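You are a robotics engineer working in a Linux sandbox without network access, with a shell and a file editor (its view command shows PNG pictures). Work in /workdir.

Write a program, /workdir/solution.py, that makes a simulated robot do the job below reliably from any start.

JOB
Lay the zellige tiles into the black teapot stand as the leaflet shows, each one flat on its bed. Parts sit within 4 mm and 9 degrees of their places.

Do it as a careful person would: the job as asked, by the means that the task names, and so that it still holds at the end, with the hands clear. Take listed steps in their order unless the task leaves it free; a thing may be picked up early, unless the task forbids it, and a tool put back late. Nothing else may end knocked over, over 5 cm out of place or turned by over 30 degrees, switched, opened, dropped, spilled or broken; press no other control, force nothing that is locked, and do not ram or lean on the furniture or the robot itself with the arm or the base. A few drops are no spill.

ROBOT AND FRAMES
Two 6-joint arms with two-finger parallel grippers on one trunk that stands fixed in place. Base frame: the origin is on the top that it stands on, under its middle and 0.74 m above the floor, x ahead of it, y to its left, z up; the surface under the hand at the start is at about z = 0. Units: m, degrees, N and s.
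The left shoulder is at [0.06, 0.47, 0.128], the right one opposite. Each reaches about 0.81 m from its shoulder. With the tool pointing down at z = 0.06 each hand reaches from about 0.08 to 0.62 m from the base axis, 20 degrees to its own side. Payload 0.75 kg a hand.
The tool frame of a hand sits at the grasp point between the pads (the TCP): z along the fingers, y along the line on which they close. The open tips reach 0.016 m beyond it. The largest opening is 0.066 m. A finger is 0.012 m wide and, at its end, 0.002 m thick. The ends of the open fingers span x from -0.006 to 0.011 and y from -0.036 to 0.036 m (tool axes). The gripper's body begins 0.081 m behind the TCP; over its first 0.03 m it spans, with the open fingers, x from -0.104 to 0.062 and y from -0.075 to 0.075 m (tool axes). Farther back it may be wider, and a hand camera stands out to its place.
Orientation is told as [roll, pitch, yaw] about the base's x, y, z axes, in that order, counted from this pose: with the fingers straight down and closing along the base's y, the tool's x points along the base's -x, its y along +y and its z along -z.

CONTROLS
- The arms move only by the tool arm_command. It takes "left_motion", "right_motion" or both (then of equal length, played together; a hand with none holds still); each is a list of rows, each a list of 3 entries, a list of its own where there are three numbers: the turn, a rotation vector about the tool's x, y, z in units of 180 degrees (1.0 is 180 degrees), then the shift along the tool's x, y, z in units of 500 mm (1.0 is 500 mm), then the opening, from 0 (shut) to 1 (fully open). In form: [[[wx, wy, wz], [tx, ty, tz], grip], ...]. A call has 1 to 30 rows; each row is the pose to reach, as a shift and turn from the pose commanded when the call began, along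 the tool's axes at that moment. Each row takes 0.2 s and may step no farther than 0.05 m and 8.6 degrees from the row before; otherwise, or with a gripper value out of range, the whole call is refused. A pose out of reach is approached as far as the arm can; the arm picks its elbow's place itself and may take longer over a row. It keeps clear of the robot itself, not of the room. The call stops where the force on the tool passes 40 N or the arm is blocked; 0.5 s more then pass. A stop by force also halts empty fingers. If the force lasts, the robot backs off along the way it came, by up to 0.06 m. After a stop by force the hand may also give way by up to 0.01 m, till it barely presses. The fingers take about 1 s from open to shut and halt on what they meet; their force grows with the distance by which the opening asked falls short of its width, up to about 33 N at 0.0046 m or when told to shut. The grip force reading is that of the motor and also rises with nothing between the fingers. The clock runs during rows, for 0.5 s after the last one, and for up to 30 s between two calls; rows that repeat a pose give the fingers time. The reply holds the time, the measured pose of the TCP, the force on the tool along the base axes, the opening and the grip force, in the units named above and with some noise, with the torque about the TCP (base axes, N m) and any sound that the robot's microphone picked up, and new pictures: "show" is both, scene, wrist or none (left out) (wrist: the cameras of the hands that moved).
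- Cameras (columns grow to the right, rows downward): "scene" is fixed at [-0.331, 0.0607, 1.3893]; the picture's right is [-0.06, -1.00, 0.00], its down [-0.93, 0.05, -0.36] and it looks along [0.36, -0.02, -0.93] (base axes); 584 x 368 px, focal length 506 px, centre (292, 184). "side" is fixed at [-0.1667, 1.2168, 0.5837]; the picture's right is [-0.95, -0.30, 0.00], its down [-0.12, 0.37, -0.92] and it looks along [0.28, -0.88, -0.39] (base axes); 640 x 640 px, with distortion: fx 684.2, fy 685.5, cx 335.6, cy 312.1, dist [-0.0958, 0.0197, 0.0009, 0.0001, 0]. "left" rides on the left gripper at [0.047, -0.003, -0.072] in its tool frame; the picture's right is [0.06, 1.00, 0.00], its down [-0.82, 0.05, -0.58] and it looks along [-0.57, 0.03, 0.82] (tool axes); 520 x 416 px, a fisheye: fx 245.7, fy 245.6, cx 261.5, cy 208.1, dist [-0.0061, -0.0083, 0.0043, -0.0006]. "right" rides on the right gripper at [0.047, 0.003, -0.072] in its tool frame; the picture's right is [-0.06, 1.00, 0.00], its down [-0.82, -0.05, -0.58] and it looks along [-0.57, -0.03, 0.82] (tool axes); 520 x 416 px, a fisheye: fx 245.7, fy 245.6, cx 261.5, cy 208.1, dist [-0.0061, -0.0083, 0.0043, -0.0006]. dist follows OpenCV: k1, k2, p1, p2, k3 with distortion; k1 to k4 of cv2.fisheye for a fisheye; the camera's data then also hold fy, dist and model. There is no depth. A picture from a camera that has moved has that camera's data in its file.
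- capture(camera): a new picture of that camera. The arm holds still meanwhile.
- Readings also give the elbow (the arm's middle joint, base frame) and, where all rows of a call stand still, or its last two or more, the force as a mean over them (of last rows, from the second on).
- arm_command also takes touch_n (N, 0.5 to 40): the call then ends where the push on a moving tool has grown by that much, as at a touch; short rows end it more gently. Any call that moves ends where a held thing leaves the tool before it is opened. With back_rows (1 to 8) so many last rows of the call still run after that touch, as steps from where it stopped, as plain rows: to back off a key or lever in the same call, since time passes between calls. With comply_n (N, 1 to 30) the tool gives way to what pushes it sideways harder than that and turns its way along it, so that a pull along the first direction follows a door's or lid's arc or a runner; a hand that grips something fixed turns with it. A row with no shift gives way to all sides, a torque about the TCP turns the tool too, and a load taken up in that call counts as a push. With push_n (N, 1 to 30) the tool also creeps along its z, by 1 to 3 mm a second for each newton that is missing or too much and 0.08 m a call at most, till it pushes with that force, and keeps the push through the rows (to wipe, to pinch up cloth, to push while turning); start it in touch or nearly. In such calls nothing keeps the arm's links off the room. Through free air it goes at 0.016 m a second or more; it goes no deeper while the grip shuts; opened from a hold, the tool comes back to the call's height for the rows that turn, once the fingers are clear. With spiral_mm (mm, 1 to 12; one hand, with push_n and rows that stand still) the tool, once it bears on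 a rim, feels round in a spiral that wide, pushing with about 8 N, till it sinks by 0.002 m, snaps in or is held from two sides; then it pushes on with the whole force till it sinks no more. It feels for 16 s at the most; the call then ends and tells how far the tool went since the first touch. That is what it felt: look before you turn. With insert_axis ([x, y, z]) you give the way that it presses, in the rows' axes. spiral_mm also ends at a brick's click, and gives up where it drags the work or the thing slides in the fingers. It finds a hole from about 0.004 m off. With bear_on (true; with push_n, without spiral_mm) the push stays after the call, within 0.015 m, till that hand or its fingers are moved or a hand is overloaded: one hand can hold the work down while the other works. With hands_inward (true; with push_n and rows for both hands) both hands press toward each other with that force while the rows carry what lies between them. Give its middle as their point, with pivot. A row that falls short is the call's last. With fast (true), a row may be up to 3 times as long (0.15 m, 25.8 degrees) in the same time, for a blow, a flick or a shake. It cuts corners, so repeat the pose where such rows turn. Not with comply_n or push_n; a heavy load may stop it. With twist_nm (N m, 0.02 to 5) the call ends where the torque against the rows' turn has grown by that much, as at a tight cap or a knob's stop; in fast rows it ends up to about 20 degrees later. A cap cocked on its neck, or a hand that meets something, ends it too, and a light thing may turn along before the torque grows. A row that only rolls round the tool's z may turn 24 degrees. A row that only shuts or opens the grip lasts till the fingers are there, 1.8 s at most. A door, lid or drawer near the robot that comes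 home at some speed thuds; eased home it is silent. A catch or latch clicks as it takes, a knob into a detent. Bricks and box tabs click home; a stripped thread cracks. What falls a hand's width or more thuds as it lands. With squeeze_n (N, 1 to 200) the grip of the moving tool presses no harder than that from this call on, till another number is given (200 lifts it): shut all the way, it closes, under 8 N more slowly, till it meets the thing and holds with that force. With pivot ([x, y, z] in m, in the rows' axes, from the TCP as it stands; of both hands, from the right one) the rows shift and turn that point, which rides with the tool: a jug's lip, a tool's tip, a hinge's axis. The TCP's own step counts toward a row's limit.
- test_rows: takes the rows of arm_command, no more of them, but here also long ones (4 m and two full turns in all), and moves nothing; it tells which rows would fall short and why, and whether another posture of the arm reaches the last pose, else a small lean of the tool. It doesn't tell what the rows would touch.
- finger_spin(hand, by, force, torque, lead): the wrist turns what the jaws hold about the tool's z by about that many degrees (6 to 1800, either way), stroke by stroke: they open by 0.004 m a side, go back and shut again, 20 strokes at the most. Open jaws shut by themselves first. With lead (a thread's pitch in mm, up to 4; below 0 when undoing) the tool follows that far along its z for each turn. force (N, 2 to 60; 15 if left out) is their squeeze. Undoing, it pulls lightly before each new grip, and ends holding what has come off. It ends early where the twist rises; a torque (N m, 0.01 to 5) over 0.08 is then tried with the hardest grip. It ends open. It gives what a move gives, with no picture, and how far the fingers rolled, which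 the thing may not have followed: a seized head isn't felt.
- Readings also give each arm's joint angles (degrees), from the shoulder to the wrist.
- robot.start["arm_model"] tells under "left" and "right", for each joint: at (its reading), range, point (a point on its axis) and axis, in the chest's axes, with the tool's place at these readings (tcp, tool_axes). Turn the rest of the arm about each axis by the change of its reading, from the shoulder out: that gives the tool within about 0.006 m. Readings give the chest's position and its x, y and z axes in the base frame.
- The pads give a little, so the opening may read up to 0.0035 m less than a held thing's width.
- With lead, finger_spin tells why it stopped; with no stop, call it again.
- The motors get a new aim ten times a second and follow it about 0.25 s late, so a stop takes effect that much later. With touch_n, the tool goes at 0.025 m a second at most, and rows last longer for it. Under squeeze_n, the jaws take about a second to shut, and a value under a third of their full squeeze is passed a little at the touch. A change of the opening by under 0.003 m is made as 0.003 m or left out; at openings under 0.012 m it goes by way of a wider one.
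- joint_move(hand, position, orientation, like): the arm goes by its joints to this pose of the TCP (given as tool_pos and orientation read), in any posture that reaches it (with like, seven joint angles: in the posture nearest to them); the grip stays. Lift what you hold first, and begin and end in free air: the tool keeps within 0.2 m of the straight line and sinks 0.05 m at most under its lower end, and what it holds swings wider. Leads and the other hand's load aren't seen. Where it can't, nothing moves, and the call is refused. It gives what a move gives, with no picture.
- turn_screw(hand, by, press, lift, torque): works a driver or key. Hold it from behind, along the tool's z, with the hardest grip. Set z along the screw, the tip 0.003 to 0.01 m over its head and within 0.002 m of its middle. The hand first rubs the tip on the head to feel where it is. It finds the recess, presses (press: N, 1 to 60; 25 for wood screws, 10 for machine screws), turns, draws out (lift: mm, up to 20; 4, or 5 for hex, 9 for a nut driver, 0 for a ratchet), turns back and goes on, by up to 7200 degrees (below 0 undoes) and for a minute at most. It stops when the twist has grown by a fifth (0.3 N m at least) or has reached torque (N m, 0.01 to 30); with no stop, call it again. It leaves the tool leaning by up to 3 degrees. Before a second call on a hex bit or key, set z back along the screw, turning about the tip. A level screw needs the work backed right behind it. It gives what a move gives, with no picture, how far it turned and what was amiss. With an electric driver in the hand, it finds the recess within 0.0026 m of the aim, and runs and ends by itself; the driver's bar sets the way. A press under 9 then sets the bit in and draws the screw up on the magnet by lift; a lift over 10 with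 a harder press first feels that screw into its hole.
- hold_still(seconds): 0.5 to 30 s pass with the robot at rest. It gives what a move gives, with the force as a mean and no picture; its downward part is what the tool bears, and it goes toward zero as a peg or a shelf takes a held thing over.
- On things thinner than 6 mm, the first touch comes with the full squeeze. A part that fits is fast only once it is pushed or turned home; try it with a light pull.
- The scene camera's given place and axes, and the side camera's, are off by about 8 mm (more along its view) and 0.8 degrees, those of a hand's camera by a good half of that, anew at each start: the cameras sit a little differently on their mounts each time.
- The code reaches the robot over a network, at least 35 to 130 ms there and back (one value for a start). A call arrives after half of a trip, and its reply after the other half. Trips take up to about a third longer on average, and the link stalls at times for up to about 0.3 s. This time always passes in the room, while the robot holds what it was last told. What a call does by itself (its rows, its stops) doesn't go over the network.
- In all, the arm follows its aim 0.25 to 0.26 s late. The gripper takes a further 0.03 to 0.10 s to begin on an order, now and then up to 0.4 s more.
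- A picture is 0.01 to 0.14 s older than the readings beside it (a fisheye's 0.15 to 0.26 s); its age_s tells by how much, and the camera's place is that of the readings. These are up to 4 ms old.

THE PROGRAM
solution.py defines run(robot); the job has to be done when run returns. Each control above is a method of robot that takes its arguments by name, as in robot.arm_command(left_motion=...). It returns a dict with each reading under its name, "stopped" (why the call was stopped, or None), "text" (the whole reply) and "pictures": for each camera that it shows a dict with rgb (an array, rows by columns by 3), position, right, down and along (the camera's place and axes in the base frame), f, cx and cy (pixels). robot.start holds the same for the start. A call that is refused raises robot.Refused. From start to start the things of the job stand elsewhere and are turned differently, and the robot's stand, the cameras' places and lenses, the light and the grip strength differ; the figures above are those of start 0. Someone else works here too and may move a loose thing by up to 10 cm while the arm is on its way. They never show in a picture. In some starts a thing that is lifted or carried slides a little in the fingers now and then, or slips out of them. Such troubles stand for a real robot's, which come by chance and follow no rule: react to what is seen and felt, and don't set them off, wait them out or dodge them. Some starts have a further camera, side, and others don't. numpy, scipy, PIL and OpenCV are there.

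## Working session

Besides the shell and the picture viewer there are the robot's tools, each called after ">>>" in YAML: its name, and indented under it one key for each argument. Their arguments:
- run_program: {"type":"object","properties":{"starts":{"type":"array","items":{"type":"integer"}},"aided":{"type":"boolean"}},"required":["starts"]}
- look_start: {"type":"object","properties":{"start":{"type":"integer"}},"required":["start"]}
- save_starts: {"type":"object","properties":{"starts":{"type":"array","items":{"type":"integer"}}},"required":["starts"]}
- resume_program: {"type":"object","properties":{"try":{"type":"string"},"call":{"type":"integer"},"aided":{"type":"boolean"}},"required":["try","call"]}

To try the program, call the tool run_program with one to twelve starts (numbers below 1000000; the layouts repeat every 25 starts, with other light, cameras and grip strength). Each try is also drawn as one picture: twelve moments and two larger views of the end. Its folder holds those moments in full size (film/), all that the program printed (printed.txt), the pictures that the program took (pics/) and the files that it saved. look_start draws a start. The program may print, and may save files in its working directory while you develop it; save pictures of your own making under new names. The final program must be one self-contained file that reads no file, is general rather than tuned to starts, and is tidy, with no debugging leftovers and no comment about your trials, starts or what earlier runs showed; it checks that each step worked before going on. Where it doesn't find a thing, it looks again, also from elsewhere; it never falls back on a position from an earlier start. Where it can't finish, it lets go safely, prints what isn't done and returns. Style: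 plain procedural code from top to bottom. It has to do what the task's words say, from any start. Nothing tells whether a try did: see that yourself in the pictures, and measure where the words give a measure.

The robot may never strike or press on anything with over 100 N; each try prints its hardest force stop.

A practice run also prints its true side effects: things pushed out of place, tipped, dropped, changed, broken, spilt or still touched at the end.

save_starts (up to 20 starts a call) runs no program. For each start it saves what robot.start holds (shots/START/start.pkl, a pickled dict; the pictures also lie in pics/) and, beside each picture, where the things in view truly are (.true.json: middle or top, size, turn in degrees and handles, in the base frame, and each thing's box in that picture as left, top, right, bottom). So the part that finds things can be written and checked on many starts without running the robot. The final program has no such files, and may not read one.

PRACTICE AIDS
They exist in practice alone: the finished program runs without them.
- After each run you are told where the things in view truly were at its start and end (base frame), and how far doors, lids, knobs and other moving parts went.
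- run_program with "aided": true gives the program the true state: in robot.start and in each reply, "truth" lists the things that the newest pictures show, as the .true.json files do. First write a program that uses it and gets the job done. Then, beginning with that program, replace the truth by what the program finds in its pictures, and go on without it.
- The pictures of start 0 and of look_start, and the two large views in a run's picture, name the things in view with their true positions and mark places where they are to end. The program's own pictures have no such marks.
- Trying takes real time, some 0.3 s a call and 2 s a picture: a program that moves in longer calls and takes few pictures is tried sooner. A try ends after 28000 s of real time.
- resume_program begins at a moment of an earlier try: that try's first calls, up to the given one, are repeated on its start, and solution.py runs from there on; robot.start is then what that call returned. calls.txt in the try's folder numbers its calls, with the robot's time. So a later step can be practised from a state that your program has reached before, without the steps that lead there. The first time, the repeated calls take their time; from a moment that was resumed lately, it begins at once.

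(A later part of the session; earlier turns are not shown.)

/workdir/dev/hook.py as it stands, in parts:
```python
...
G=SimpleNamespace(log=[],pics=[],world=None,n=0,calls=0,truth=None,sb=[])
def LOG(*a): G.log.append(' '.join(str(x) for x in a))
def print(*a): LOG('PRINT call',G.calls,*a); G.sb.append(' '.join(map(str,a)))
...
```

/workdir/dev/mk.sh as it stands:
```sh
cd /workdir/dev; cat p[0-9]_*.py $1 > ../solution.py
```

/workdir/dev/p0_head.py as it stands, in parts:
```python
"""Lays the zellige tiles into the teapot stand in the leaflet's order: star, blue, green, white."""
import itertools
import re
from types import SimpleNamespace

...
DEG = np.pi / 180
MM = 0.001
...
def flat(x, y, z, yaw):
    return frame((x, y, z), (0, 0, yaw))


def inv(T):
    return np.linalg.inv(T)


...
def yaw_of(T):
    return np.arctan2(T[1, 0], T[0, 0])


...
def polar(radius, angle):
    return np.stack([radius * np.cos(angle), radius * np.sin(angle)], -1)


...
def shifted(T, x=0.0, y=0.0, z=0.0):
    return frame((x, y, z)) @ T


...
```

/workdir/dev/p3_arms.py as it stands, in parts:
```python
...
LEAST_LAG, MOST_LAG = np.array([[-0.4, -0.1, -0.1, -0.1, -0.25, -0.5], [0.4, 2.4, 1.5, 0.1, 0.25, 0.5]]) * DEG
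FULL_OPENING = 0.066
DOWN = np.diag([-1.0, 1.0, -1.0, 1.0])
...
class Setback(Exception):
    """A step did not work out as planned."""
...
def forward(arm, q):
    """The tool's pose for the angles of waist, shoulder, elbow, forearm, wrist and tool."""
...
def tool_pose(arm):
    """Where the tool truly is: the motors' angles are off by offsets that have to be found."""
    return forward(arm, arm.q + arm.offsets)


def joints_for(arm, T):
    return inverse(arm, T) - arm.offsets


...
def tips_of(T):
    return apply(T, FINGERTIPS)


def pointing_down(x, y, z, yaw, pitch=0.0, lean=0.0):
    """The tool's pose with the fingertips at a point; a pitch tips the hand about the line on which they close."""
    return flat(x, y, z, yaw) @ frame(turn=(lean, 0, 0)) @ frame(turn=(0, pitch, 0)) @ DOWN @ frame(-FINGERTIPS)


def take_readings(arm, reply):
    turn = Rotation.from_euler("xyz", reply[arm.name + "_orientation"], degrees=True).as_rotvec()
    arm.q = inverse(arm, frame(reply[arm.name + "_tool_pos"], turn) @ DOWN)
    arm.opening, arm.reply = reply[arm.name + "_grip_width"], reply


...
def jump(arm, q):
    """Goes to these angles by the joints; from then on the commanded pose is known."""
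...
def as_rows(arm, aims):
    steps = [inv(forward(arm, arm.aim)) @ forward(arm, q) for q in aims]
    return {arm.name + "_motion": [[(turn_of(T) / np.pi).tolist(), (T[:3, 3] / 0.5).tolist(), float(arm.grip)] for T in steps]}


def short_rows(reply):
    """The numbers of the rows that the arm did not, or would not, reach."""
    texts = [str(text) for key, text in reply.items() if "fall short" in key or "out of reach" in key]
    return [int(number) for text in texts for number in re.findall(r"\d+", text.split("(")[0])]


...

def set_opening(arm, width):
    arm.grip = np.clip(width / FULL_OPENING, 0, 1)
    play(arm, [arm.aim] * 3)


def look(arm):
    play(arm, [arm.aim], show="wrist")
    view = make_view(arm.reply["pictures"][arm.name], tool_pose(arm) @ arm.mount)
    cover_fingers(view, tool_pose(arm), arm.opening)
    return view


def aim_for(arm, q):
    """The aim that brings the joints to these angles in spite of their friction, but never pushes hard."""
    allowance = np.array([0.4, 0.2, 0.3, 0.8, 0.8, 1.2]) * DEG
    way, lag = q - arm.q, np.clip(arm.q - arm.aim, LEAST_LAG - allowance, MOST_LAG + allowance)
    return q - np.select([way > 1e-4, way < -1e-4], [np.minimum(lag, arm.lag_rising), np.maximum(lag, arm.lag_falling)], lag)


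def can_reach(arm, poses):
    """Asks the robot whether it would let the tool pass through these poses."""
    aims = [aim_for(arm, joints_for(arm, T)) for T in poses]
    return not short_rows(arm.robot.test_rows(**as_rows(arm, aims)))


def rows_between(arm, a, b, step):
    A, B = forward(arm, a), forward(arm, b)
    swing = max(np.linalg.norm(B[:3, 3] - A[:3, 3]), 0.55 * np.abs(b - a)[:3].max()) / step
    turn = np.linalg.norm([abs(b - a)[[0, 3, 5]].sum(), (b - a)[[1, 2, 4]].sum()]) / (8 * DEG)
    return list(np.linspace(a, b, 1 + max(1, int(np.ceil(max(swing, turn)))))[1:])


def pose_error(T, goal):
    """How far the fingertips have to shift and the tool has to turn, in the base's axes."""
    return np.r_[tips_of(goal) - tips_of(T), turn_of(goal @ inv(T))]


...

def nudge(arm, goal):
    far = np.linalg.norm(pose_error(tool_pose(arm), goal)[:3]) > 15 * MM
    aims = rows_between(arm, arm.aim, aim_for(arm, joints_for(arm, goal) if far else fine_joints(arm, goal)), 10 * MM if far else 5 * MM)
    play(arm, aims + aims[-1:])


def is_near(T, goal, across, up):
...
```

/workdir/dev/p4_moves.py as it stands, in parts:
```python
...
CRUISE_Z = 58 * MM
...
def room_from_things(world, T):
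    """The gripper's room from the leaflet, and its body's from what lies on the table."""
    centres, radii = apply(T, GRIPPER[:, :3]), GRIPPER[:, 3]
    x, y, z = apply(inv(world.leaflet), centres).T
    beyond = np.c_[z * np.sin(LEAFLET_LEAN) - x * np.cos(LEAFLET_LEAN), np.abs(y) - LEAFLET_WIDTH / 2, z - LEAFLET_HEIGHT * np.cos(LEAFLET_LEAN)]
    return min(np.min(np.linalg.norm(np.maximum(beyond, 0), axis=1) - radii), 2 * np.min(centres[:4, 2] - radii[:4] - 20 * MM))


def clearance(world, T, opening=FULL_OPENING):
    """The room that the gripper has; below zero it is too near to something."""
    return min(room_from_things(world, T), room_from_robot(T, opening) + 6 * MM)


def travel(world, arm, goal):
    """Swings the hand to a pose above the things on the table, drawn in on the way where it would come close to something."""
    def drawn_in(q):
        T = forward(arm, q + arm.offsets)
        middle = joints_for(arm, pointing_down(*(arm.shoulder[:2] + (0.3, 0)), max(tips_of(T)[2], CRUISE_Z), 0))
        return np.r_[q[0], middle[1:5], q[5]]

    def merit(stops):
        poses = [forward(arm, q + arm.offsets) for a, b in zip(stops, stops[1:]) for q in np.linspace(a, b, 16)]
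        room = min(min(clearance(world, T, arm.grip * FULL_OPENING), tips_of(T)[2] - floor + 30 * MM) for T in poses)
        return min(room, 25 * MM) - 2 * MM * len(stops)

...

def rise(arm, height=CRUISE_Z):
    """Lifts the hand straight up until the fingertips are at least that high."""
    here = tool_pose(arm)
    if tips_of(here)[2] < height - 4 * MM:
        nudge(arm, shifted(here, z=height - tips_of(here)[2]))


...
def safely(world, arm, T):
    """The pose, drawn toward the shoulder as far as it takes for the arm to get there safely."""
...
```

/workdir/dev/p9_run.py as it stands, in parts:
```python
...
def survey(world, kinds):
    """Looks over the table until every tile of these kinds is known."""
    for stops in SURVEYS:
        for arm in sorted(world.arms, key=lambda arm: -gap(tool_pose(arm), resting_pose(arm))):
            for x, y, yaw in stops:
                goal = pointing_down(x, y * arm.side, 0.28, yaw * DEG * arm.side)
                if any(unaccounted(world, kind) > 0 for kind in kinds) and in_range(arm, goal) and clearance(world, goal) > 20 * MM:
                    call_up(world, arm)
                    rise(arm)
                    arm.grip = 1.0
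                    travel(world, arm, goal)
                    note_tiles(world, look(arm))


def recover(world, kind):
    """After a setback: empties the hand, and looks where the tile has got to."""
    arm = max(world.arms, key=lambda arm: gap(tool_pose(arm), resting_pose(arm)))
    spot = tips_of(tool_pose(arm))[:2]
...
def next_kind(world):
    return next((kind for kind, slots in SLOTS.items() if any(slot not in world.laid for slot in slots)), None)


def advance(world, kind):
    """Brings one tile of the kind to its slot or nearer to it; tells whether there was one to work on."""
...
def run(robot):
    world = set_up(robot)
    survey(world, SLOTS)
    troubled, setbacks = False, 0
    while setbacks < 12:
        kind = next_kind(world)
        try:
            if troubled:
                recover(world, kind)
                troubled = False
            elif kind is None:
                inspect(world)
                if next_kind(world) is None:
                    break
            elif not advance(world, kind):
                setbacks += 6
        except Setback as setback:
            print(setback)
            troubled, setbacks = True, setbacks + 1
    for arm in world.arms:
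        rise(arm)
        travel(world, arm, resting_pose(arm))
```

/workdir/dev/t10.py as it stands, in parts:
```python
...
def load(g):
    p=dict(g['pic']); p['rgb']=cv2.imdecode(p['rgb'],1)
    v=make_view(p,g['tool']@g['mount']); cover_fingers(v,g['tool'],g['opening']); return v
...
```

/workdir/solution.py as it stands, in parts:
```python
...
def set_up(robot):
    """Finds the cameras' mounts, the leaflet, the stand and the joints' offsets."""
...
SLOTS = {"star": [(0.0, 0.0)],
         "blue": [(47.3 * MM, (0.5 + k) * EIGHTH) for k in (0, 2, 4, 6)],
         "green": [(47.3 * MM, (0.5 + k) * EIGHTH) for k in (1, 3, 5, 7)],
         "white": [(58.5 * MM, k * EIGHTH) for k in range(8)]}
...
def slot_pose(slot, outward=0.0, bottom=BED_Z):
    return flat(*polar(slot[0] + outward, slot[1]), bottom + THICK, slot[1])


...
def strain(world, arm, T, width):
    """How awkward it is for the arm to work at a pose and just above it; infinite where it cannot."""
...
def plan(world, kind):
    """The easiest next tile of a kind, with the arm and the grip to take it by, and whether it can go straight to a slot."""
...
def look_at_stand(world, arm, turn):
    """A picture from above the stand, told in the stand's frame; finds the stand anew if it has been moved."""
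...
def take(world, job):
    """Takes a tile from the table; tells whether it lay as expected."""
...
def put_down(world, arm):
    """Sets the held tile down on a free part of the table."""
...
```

View /workdir/dev/v.png

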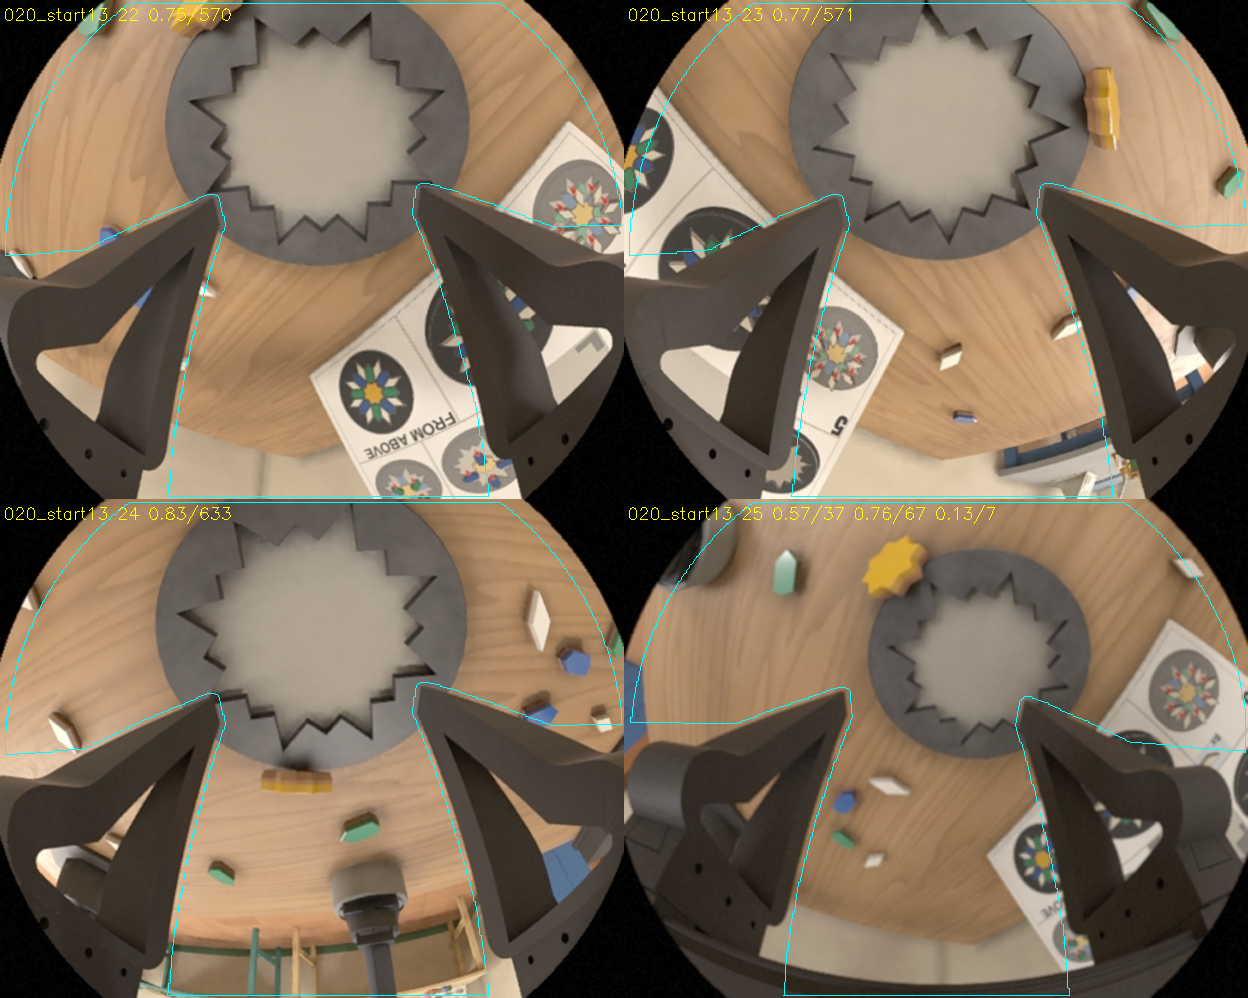

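```bash
cd /workdir/runs; sed -n '241,322p' 020_start8/log.txt | grep -v "stand d" | cut -c1-165 | awk 'NR<=62 || NR>68'
```

```text
PLAN green right cost 6.0 [ 199.6 -563.8   15.6] yaw -112 w 22 pitch 0 lean 0 direct True room 1
  NOTE call 298 right hand out of reach, approached as far as the arm can row 15 (row 15: the arm would meet the robot's body; short by 0.004 m and 2.0 degrees)
PRINT call 298 the right arm was stopped: out of reach
RECOVER
PLAN green right cost 5.9 [ 199.6 -563.8   15.6] yaw -112 w 22 pitch 0 lean 0 direct True room 1
  NOTE call 304 right hand out of reach, approached as far as the arm can row 21 (row 21: the arm would meet the robot's body; short by 0.002 m and 4.0 degrees)
  pic 73 call 305 t=521 right tips [ 201.9 -563.4   58.2] open 37.0
  NOTE call 306 right hand would fall short row 2, 5 (row 2: the arm would meet the robot's body; short by 0.004 m and 0.0 degrees; another posture of the arm reache
 take False  37.0
PLAN green right cost 11.4 [ 198.6 -564.6   15.1] yaw -113 w 44 pitch 10 lean 0 direct False room 17
  pic 74 call 308 t=525 right tips [ 197.4 -567.9   57.5] open 60.1
    settle z 23.6 False 12 [ 2.   0.5 -4.4  0.1 -0.4 16.1] F [-1.3, 1.0, 0.3]
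  pic 75 call 322 t=539 right tips [ 195.5 -564.5   28.1] open 60.1
    settle z 19.7 False 12 [ 4.  -0.6 -3.  -0.2 -1.2 16.4] F [-2.9, 1.7, -0.9]
    settle z 6.7 False 8 [ 2.3  0.7 -4.   0.3 -0.5 16.2] F [-0.4, 0.3, -0.9]
PRINT call 343 the fingers did not close on the green tile
RECOVER
  pic 76 call 350 t=572 right tips [ 195.2 -564.6  179.2] open 65.3
PLAN green right cost 7.0 [ 198.1 -569.5   15.4] yaw -103 w 22 pitch 10 lean 0 direct True room 9
  NOTE call 351 right hand out of reach, approached as far as the arm can row 19 (row 19: the arm would meet the robot's body; short by 0.006 m and 5.0 degrees)
PRINT call 351 the right arm was stopped: out of reach
RECOVER
PLAN green right cost 9.9 [ 198.1 -569.5   15.4] yaw -103 w 22 pitch 0 lean 0 direct True room 1
  NOTE call 357 right hand out of reach, approached as far as the arm can row 26 (row 26: the arm would meet the robot's body; short by 0.002 m and 4.0 degrees)
PRINT call 357 the right arm was stopped: out of reach
RECOVER
PLAN green right cost 11.3 [ 198.1 -569.5   15.4] yaw -103 w 22 pitch 10 lean 0 direct True room 2
  NOTE call 363 right hand out of reach, approached as far as the arm can row 21 (row 21: the arm would meet the robot's body; short by 0.003 m and 6.0 degrees)
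  pic 77 call 364 t=602 right tips [ 198.  -569.8   58.2] open 36.6
    settle z 23.8 False 12 [-0.1  1.2 -4.6 -0.4  2.2 17.7] F [3.4, 1.2, -1.5]
  pic 78 call 378 t=618 right tips [ 198.6 -569.8   28.4] open 36.6
    settle z 19.5 False 12 [-0.2  0.1 -3.9 -0.3  2.9 18.1] F [1.5, 0.7, -0.6]
    settle z 6.5 False 8 [-2.   0.8 -5.7 -0.2  3.4 17.9] F [2.3, 0.2, -1.4]
 take True [-0.7  0.   6.4  0.   1.   0. ] 21.1
  pic 79 call 402 t=649 right tips [ 487.4 -197.3   71. ] open 21.1
   held d [-0.9  0.3  4.4 -0.1  0.   0.5] 0.70 n6 tile [ 488.5 -198.7   68.8]
    settle z 57.3 False 12 [-145.7   72.3  -18.8   -0.5    3.5   18.5] F [4.9, 3.7, -0.1]
    settle z 48.0 False 8 [-147.3   71.4  -25.5   -1.     3.9   18.4] F [2.4, 2.2, 1.5]
  pic 80 call 423 t=669 right tips [ 484.4 -190.9   73.4] open 21.1
   held d [-0.   0.1 -0.   0.  -0.   0.1] 0.70 n6 tile [ 485.5 -192.1   71.1]
    settle z 47.7 False 6 [-149.4   74.5  -21.7   -0.9    4.    19.4] F [5.9, 4.4, 0.4]
  pic 81 call 430 t=675 right tips [ 482.2 -192.4   69.5] open 21.1
   held d [-0.  -0.  -0.  -0.   0.   0.1] 0.71 n6 tile [ 483.3 -193.6   67.2]
    settle z 46.4 False 8 [-149.    73.9  -23.1   -1.1    3.9   19.3] F [-0.5, -1.3, -1.0]
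    settle z 40.2 False 3 [-150.1   72.3  -28.7   -1.5    4.3   19.1] F [0.2, 0.2, 1.1]
    settle z 47.0 False 4 [-147.3   74.5  -22.    -0.7    3.6   19.1] F [-3.4, -2.6, -1.4]
  pic 82 call 446 t=690 right tips [ 480.1 -191.3   69.1] open 21.1
   held d [ 0.  -0.   0.  -0.  -0.  -0.3] 0.71 n6 tile [ 481.2 -192.5   66.8]
    settle z 46.1 False 8 [-148.7   74.2  -23.3   -0.7    3.6   18.8] F [-1.8, -1.5, 0.1]
    settle z 39.9 False 3 [-150.9   72.2  -28.5   -1.5    4.2   19.3] F [1.0, 1.5, 1.4]
    settle z 46.7 False 4 [-147.5   73.7  -21.4   -0.8    3.6   18.9] F [3.2, 2.3, -1.4]
  pic 83 call 462 t=705 right tips [ 480.2 -190.5   68.2] open 21.1
   held d [-0.  -0.  -0.  -0.   0.   0.2] 0.71 n6 tile [ 481.3 -191.6   65.9]
    settle z 45.8 False 8 [-148.    74.3  -23.    -0.8    3.8   19.1] F [-1.8, 0.6, -1.5]
    settle z 39.6 False 3 [-150.    72.8  -29.3   -1.3    4.2   18.9] F [-1.3, -2.0, 1.1]
    settle z 46.4 False 4 [-148.1   73.   -22.6   -0.7    3.7   19.1] F [-1.5, -0.4, -2.2]
  pic 84 call 478 t=720 right tips [ 480.7 -189.7   69.1] open 21.1
   held d [ 0.  0.  0. -0.  0.  0.] 0.71 n6 tile [ 481.8 -190.9   66.8]
    settle z 45.9 False 8 [-148.8   72.3  -23.1   -0.7    3.7   18.8] F [2.9, 2.9, 0.7]
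    settle z 39.7 False 3 [-149.9   71.4  -27.6   -1.1    4.1   18.6] F [4.0, 2.5, 1.0]
    settle z 46.5 False 4 [-146.6   74.2  -21.3   -0.4    3.5   18.9] F [-1.9, -1.0, -2.6]
  pic 85 call 494 t=736 right tips [ 479.1 -190.6   68. ] open 21.1
 stopover [ 440. -180.   16.    0.    0.  -45.]
    settle z 28.3 False 4 [-122.2  101.4  -38.5   -1.2    4.8   18.2] F [0.5, 1.4, 3.9]
    settle z 18.8 False 4 [-122.9  101.3  -39.    -1.2    4.8   18.1] F [-1.8, 0.3, 4.6]
  NOTE call 524 right hand out of reach, approached as far as the arm can row 11 (row 11: the arm is stretched; short by 0.005 m and 0.0 degrees)
PLAN green None
  pic 86 call 527 t=786 right tips [279.3 -98.4 276.6] open 66.0
  pic 87 call 529 t=790 right tips [ 277.3 -309.   283.4] open 66.0
```

```bash
cd /workdir/runs; ls 020_start8; grep -E "^ *(296|297|298|299|300|301|302|303|304|305|306|307|308|36[0-5])\b" 020_start8/calls.txt | cut -c1-260; grep -E "NOTE call (304|363)" 020_start8/log.txt; grep -A4 -E "NOTE call (533|606)" 020_start14/log.txt | cut -c1-200; grep -B8 -A3 "call 594" 020_start14/log.txt | cut -c1-200;  grep -E "NOTE call 556" -B1 -A32 020_start10/log.txt | cut -c1-150
```

```text
calls.txt
film
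film.png
log.txt
pics
pics.pkl
printed.txt
solution.py
296 500.3 s arm_command
297 505.1 s arm_command
298 508.7 s arm_command
299 509.6 s arm_command
300 511.0 s arm_command
301 512.3 s arm_command
302 515.1 s arm_command
303 515.8 s joint_move
304 520.6 s arm_command
305 521.4 s arm_command
306 521.5 s test_rows
307 524.5 s arm_command
308 525.2 s arm_command
360 592.6 s arm_command
361 595.4 s arm_command
362 596.1 s joint_move
363 600.9 s arm_command
364 601.7 s arm_command
365 601.8 s test_rows
  NOTE call 304 right hand out of reach, approached as far as the arm can row 21 (row 21: the arm would meet the robot's body; short by 0.002 m and 4.0 degrees)
  NOTE call 363 right hand out of reach, approached as far as the arm can row 21 (row 21: the arm would meet the robot's body; short by 0.003 m and 6.0 degrees)
  NOTE call 533 right hand out of reach, approached as far as the arm can row 15 (row 15: the arm would meet the robot's body; short by 0.014 m and 10.0 degrees)
  pic 125 call 534 t=864 right tips [  36.5 -105.3   73.7] open 18.5
   held d [0.  0.  0.  0.  0.  0.4] 0.75 n6 tile [  36.3 -105.2   79.3]
   stand d [ 0.6  0.3  0.2  0.4 -0.2 -0.6] 0.68 102
  NOTE call 535 right hand out of reach, approached as far as the arm can row 1 (row 1: the arm would meet the robot's body; short by 0.004 m and 1.0 degrees)
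--
  NOTE call 606 right hand out of reach, approached as far as the arm can row 9 (row 9: joint 6 at its end (1 is at the shoulder); short by 0.007 m and 5.0 degrees)
  NOTE call 607 right hand out of reach, approached as far as the arm can row 1 (row 1: joint 6 at its end (1 is at the shoulder); short by 0.003 m and 3.0 degrees)
  NOTE call 608 right hand out of reach, approached as far as the arm can row 2 (row 2: joint 6 at its end (1 is at the shoulder); short by 0.003 m and 4.0 degrees)
PLAN white right cost 0.2 [ 132.7 -175.3   16. ] yaw 21 w 20 pitch 0 lean 0 direct True room 113
  pic 130 call 613 t=950 right tips [ 135.7 -169.1   58.4] open 35.0
    settle z 34.7 False 3 [ 136.4   89.4  -25.3    1.8   -0.  -108.7] F [0.2, -1.0, 1.9]
    settle z 39.4 False 4 [ 136.3   90.8  -21.4    2.3   -0.4 -108.6] F [-0.4, -1.9, 0.4]
  pic 128 call 578 t=905 right tips [  37.5 -105.    60.9] open 18.5
   held d [ 0.  0.  0. -0.  0. -0.] 0.76 n6 tile [  37.4 -105.    66.5]
   stand d [ 0.4 -0.3 -0.2  0.  -0.1 -0.1] 0.63 73
    settle z 38.6 False 8 [ 139.5   85.7  -22.5    1.2    0.4 -109. ] F [0.5, -3.0, 0.2]
    settle z 34.4 False 3 [ 139.6   83.9  -25.5    0.8    0.7 -109.1] F [-0.7, -2.0, 0.5]
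    settle z 39.2 False 4 [ 138.3   84.8  -20.7    1.     0.5 -109.2] F [-0.2, -0.2, -0.2]
  pic 129 call 594 t=921 right tips [ 36.  -99.2  59.8] open 18.5
   held d [-0.2 -0.1  0.   0.  -0.  -0.2] 0.75 n6 tile [ 35.8 -99.2  65.4]
PRINT call 594 the stand is not where it was
RECOVER
 stopover [ 80. -90.  16.  -0.  -0. -90.]
    settle z 20.4 False 4 [ -51.9   86.   -28.2   -1.3   -2.  -110.9] F [-0.4, -0.6, 1.0]
PLAN white left cost 8.0 [ 96.8 334.   15.9] yaw 6 w 20 pitch 0 lean 0 direct True room -1
  NOTE call 556 left hand out of reach, approached as far as the arm can row 14 (row 14: the arm would meet the robot's body; short by 0.011 m and 4.0
PRINT call 556 the left arm was stopped: out of reach
RECOVER
PLAN white left cost 8.2 [ 96.8 334.   15.9] yaw 6 w 20 pitch 0 lean 0 direct True room -2
  NOTE call 561 left hand out of reach, approached as far as the arm can row 14 (row 14: the arm would meet the robot's body; short by 0.004 m and 6.0
  pic 127 call 562 t=936 left tips [ 98.8 329.9  70.3] open 35.0
  NOTE call 563 left hand would fall short row 1, 2, 3, 4, 5, 6 (row 1: the arm would meet the robot's body; short by 0.003 m and 0.0 degrees; no clea
 take False  35.0
PLAN white left cost 12.7 [ 95.9 334.5  16. ] yaw 5 w 20 pitch 10 lean 0 direct True room 1
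  pic 128 call 565 t=941 left tips [ 98.8 331.   69.1] open 35.0
  NOTE call 566 left hand would fall short row 2, 3, 4, 5, 6 (row 2: the arm would meet the robot's body; short by 0.014 m and 0.0 degrees; no clear p
 take False  35.0
PLAN white left cost 13.1 [ 95.7 334.2  15.5] yaw 6 w 52 pitch 22 lean 0 direct False room 23
  pic 129 call 568 t=945 left tips [100.7 332.7  64.5] open 66.0
    settle z 23.3 False 12 [ -2.5   2.  -10.7  -1.1  -0.4 -26.4] F [-0.3, -1.5, -2.0]
  pic 130 call 582 t=959 left tips [ 98.2 333.8  34.1] open 66.0
    settle z 19.0 False 12 [ -2.9   1.8 -11.6  -0.9  -0.6 -26.4] F [0.6, 0.1, -0.8]
    settle z 6.0 False 8 [ -2.    1.6 -11.6  -1.   -0.5 -26.4] F [0.0, -0.4, -1.2]
PRINT call 603 the fingers did not close on the white tile
RECOVER
  pic 131 call 610 t=993 left tips [ 98.6 334.  180.2] open 66.0
PLAN white left cost 3.1 [100.9 330.1  15.9] yaw 144 w 20 pitch 10 lean 0 direct True room 13
  pic 132 call 612 t=995 left tips [101.2 331.   52.2] open 35.0
    settle z 23.7 True 1 [ 0.6 -0.  -0.3 -0.1 -0.1 -0.3] F [0.4, -0.2, 3.5]
  pic 133 call 615 t=998 left tips [ 99.8 330.8  23.9] open 35.0
    settle z 19.6 True 0 [ 0.7 -0.3 -4.3 -0.1 -0.1  0. ] F [0.8, -0.2, 2.8]
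    settle z 9.6 True 3 [ 0.8 -0.7  0.2  0.1  0.  -0.3] F [1.7, -3.5, -1.0]
 take True [-1.  -0.  -0.3 -0.   0.1 -0. ] 18.4
  pic 134 call 622 t=1010 left tips [283.2 151.7  56.1] open 18.4
   held d [0.  0.1 0.  0.  0.  0.1] 0.98 n6 tile [284.7 151.8  61.7]
   stand d [ 0.6  0.9 -0.9 -0.2  0.1  0.7] 0.55 409
    settle z 48.3 True 1 [-0.2 -0.5  1.1 -0.1  0.3 -0.1] F [0.3, -1.0, 0.9]
    settle z 39.0 True 5 [ 1.5 -0.1  0.6 -0.4 -0.2  0.6] F [2.8, -4.5, -2.2]
```

```bash
cd /workdir/dev; python - <<'EOF'
s=open('p3_arms.py').read()
a=s.index('def short_rows'); b=s.index('def set_opening')
s=s[:a]+'''def falls_short(reply):
    return any("fall short" in key or "out of reach" in key for key in reply)


def play(arm, aims, **options):
    """Plays joint aims as rows, and learns the lags from where the joints come to rest."""
    before = arm.q
    for first in range(0, len(aims), 30):
        part = aims[first:first + 30]
        take_readings(arm, arm.robot.arm_command(**as_rows(arm, part), **options))
        arm.aim = part[-1]
        if arm.reply["stopped"] or falls_short(arm.reply) or np.abs(arm.q - arm.aim).max() > 6 * DEG:
            arm.aim = arm.q - (arm.lag_rising + arm.lag_falling) / 2
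            raise Setback(f"the {arm.name} arm did not get there: {arm.reply['stopped'] or 'out of reach'}")
    lag = np.clip(arm.q - arm.aim, LEAST_LAG, MOST_LAG)
    arm.lag_rising += 0.25 * (arm.q - before > 0.15 * DEG) * (lag - arm.lag_rising)
    arm.lag_falling += 0.25 * (before - arm.q > 0.15 * DEG) * (lag - arm.lag_falling)


'''+s[b:]
a=s.index('def can_reach'); b=s.index('def rows_between')
s=s[:a]+'''def is_allowed(arm, aims):
    """Asks the robot whether it would follow these aims."""
    picks = np.unique(np.linspace(0, len(aims) - 1, 30).round().astype(int))
    return not falls_short(arm.robot.test_rows(**as_rows(arm, [aims[i] for i in picks])))


def can_reach(arm, poses):
    return is_allowed(arm, [aim_for(arm, joints_for(arm, T)) for T in poses])


'''+s[b:]
s=s.replace('''        nudge(arm, goal)
    return pose_error(tool_pose(arm), goal)
''','''        nudge(arm, goal)
    error = pose_error(tool_pose(arm), goal)
    if np.hypot(*error[:2]) > across + 4 * MM or abs(error[2]) > up + 10 * MM or np.linalg.norm(error[3:]) > 8 * DEG:
        raise Setback(f"the {arm.name} hand does not get to its place")
    return error
''')
open('p3_arms.py','w').write(s)
s=open('p0_head.py').read().replace('import re\n',''); open('p0_head.py','w').write(s)
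s=open('p4_moves.py').read()
a=s.index('    def merit(stops)'); b=s.index('def rise')
s=s[:a]+'''    def risk(aims):
        poses = [forward(arm, q + arm.offsets) for q in [first, *aims]]
        rooms = np.array([(room_from_things(world, T), tips_of(T)[2] - CRUISE_Z + 14 * MM) for T in poses])
        if np.any(rooms.min(0) < np.minimum(rooms[[0, -1]].min(0), 10 * MM) - 4 * MM):
            return np.inf
        return sum(0.01 + max(0, 1 - clearance(world, T, arm.grip * FULL_OPENING) / (25 * MM)) ** 3 for T in poses)

    first, last = arm.aim, aim_for(arm, joints_for(arm, goal))
    vias = ([], [drawn_in(first)], [drawn_in(last)], [drawn_in((first + last) / 2)], [drawn_in(first), drawn_in(last)])
    routes = [[q for a, b in zip([first, *via], [*via, last]) for q in rows_between(arm, a, b, 36 * MM)] for via in vias]
    for cost, aims in sorted(((risk(aims), aims) for aims in routes), key=lambda option: option[0]):
        if cost < np.inf and is_allowed(arm, aims):
            return play(arm, aims)
    raise Setback(f"the {arm.name} arm has no clear way")


'''+s[b:]
open('p4_moves.py','w').write(s)
s=open('p9_run.py').read()
s=s.replace('''    rise(arm)
    if arm.load:
        if at_stand:
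            look_at_stand(world, arm, 0)
        put_down(world, arm)
    arm.grip = 1.0
    rise(arm, 0.12)
    jump(arm, arm.aim)
''','''    with contextlib.suppress(Setback):
        rise(arm, 0.08)
    jump(arm, joints_for(arm, safely(world, arm, pointing_down(*spot, 0.1, yaw_of(tool_pose(arm) @ DOWN)))))
    if arm.load:
        if at_stand:
            look_at_stand(world, arm, 0)
        put_down(world, arm)
    arm.grip = 1.0
''')
s=s.replace("except Setback as setback","except (Setback, robot.Refused) as setback")
open('p9_run.py','w').write(s)
s=open('p0_head.py').read().replace('import itertools\n','import contextlib\nimport itertools\n'); open('p0_head.py','w').write(s)
EOF
cat > drops.py <<'EOF'

# ======== dev: drop data
def drop_at(world,arm,goal,rng):
    """carries the load through goal and opens there"""
    here=tool_pose(arm); way=goal[:2,3]-here[:2,3]; way/=np.linalg.norm(way)
    still=rng.random()<0.3
    if still: travel(world,arm,goal); arm.grip=min(1,(arm.load.width+0.014)/0.066); play(arm,[arm.aim]*3)
    else:
        travel(world,arm,shifted(goal,*(-0.09*way)))
        aims=rows_between(arm,arm.aim,aim_for(arm,joints_for(arm,shifted(goal,*(0.05*way)))),28*MM)
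        rows=as_rows(arm,aims); k=max(0,round(len(aims)*0.09/0.14)-1)
        for r in rows[arm.name+'_motion'][k:]: r[2]=min(1,(arm.load.width+0.014)/0.066)
        arm.grip=r[2]
        take_readings(arm,arm.robot.arm_command(**rows)); arm.aim=aims[-1]
        if arm.reply['stopped']: arm.aim=arm.q-(arm.lag_rising+arm.lag_falling)/2
    arm.load=None; rise(arm,0.1); jump(arm,arm.aim)
def _run(robot):
    world=set_up(robot); survey(world,SLOTS)
    rng=np.random.default_rng(int(abs(robot.start['left_tool_pos'][0]*1e4+robot.start['right_tool_pos'][1]*1e5)))
    n=int(rng.choice([0,1,3,5,6,7,9,9,10,11,12])); LOG('STAGE',n)
    for _ in range(40):
        if len(world.laid)>=n: break
        try: advance(world,next_kind(world))
        except Setback as e: print(e); recover(world,next_kind(world))
    spots=[];done=0
    for _ in range(12):
        if done>=6: break
        try:
            kinds=[k for k in SLOTS if any(t.kind==k for t in world.loose)]
            kind=kinds[0] if done==0 else kinds[min(len(kinds)-1,int(rng.integers(0,3)))]
            job=plan(world,kind)
            if job is None or not take(world,job): continue
            arm=job.arm; load=arm.load
            for _ in range(200):
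                if rng.random()<0.25:
                    free=[s for s in SLOTS[kind] if s not in world.laid]; slot=free[rng.integers(len(free))]
                    goal=world.stand@slot_pose(slot,8*MM*rng.random(),48*MM)@flat(0,0,0,rng.normal()*.1)@inv(load.pose)
                else:
                    p=world.stand[:2,3]+polar(0.12*np.sqrt(rng.random()),rng.random()*6.28)
                    goal=flat(*p,0.066+0.015*rng.random(),rng.random()*6.28)@inv(load.pose)
                p=tips_of(goal)[:2]
                if all(np.linalg.norm(p-s)>0.06 for s in spots) and strain(world,arm,goal,load.width)<2: break
            spots.append(p); drop_at(world,arm,goal,rng); done+=1; arm.grip=1.0
            i0=len(G.pics)
            for turn in (-135,-45,45,135):
                yaw=np.arctan2(*(p-arm.shoulder[:2])[::-1])+turn*DEG
                travel(world,arm,safely(world,arm,pointing_down(*(p-polar(0.04,yaw)),0.12,yaw))); look(arm)
            G.pics[-1]['drop']=dict(kind=kind,spot=p,first=i0,loose=[(t.kind,t.pose) for t in world.loose])
            LOG('DROP',kind,p*1000,i0,[(t['name'],t['centre'],t['tilt']) for t in G.truth if 'tile' in t['name'] and np.linalg.norm(np.array(t['centre'][:2])-p)<0.06 and (t['tilt']>2 or abs(t['centre'][2]-.025)>.001)])
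        except Setback as e:
            print(e)
            for arm in world.arms: arm.grip=1.0; arm.load=None; rise(arm,.1); jump(arm,arm.aim)
EOF
cat hook.py drops.py > hook2.py; sh mk.sh hook2.py; python -c "import ast;ast.parse(open('../solution.py').read())"
```

```text
(no output)
```

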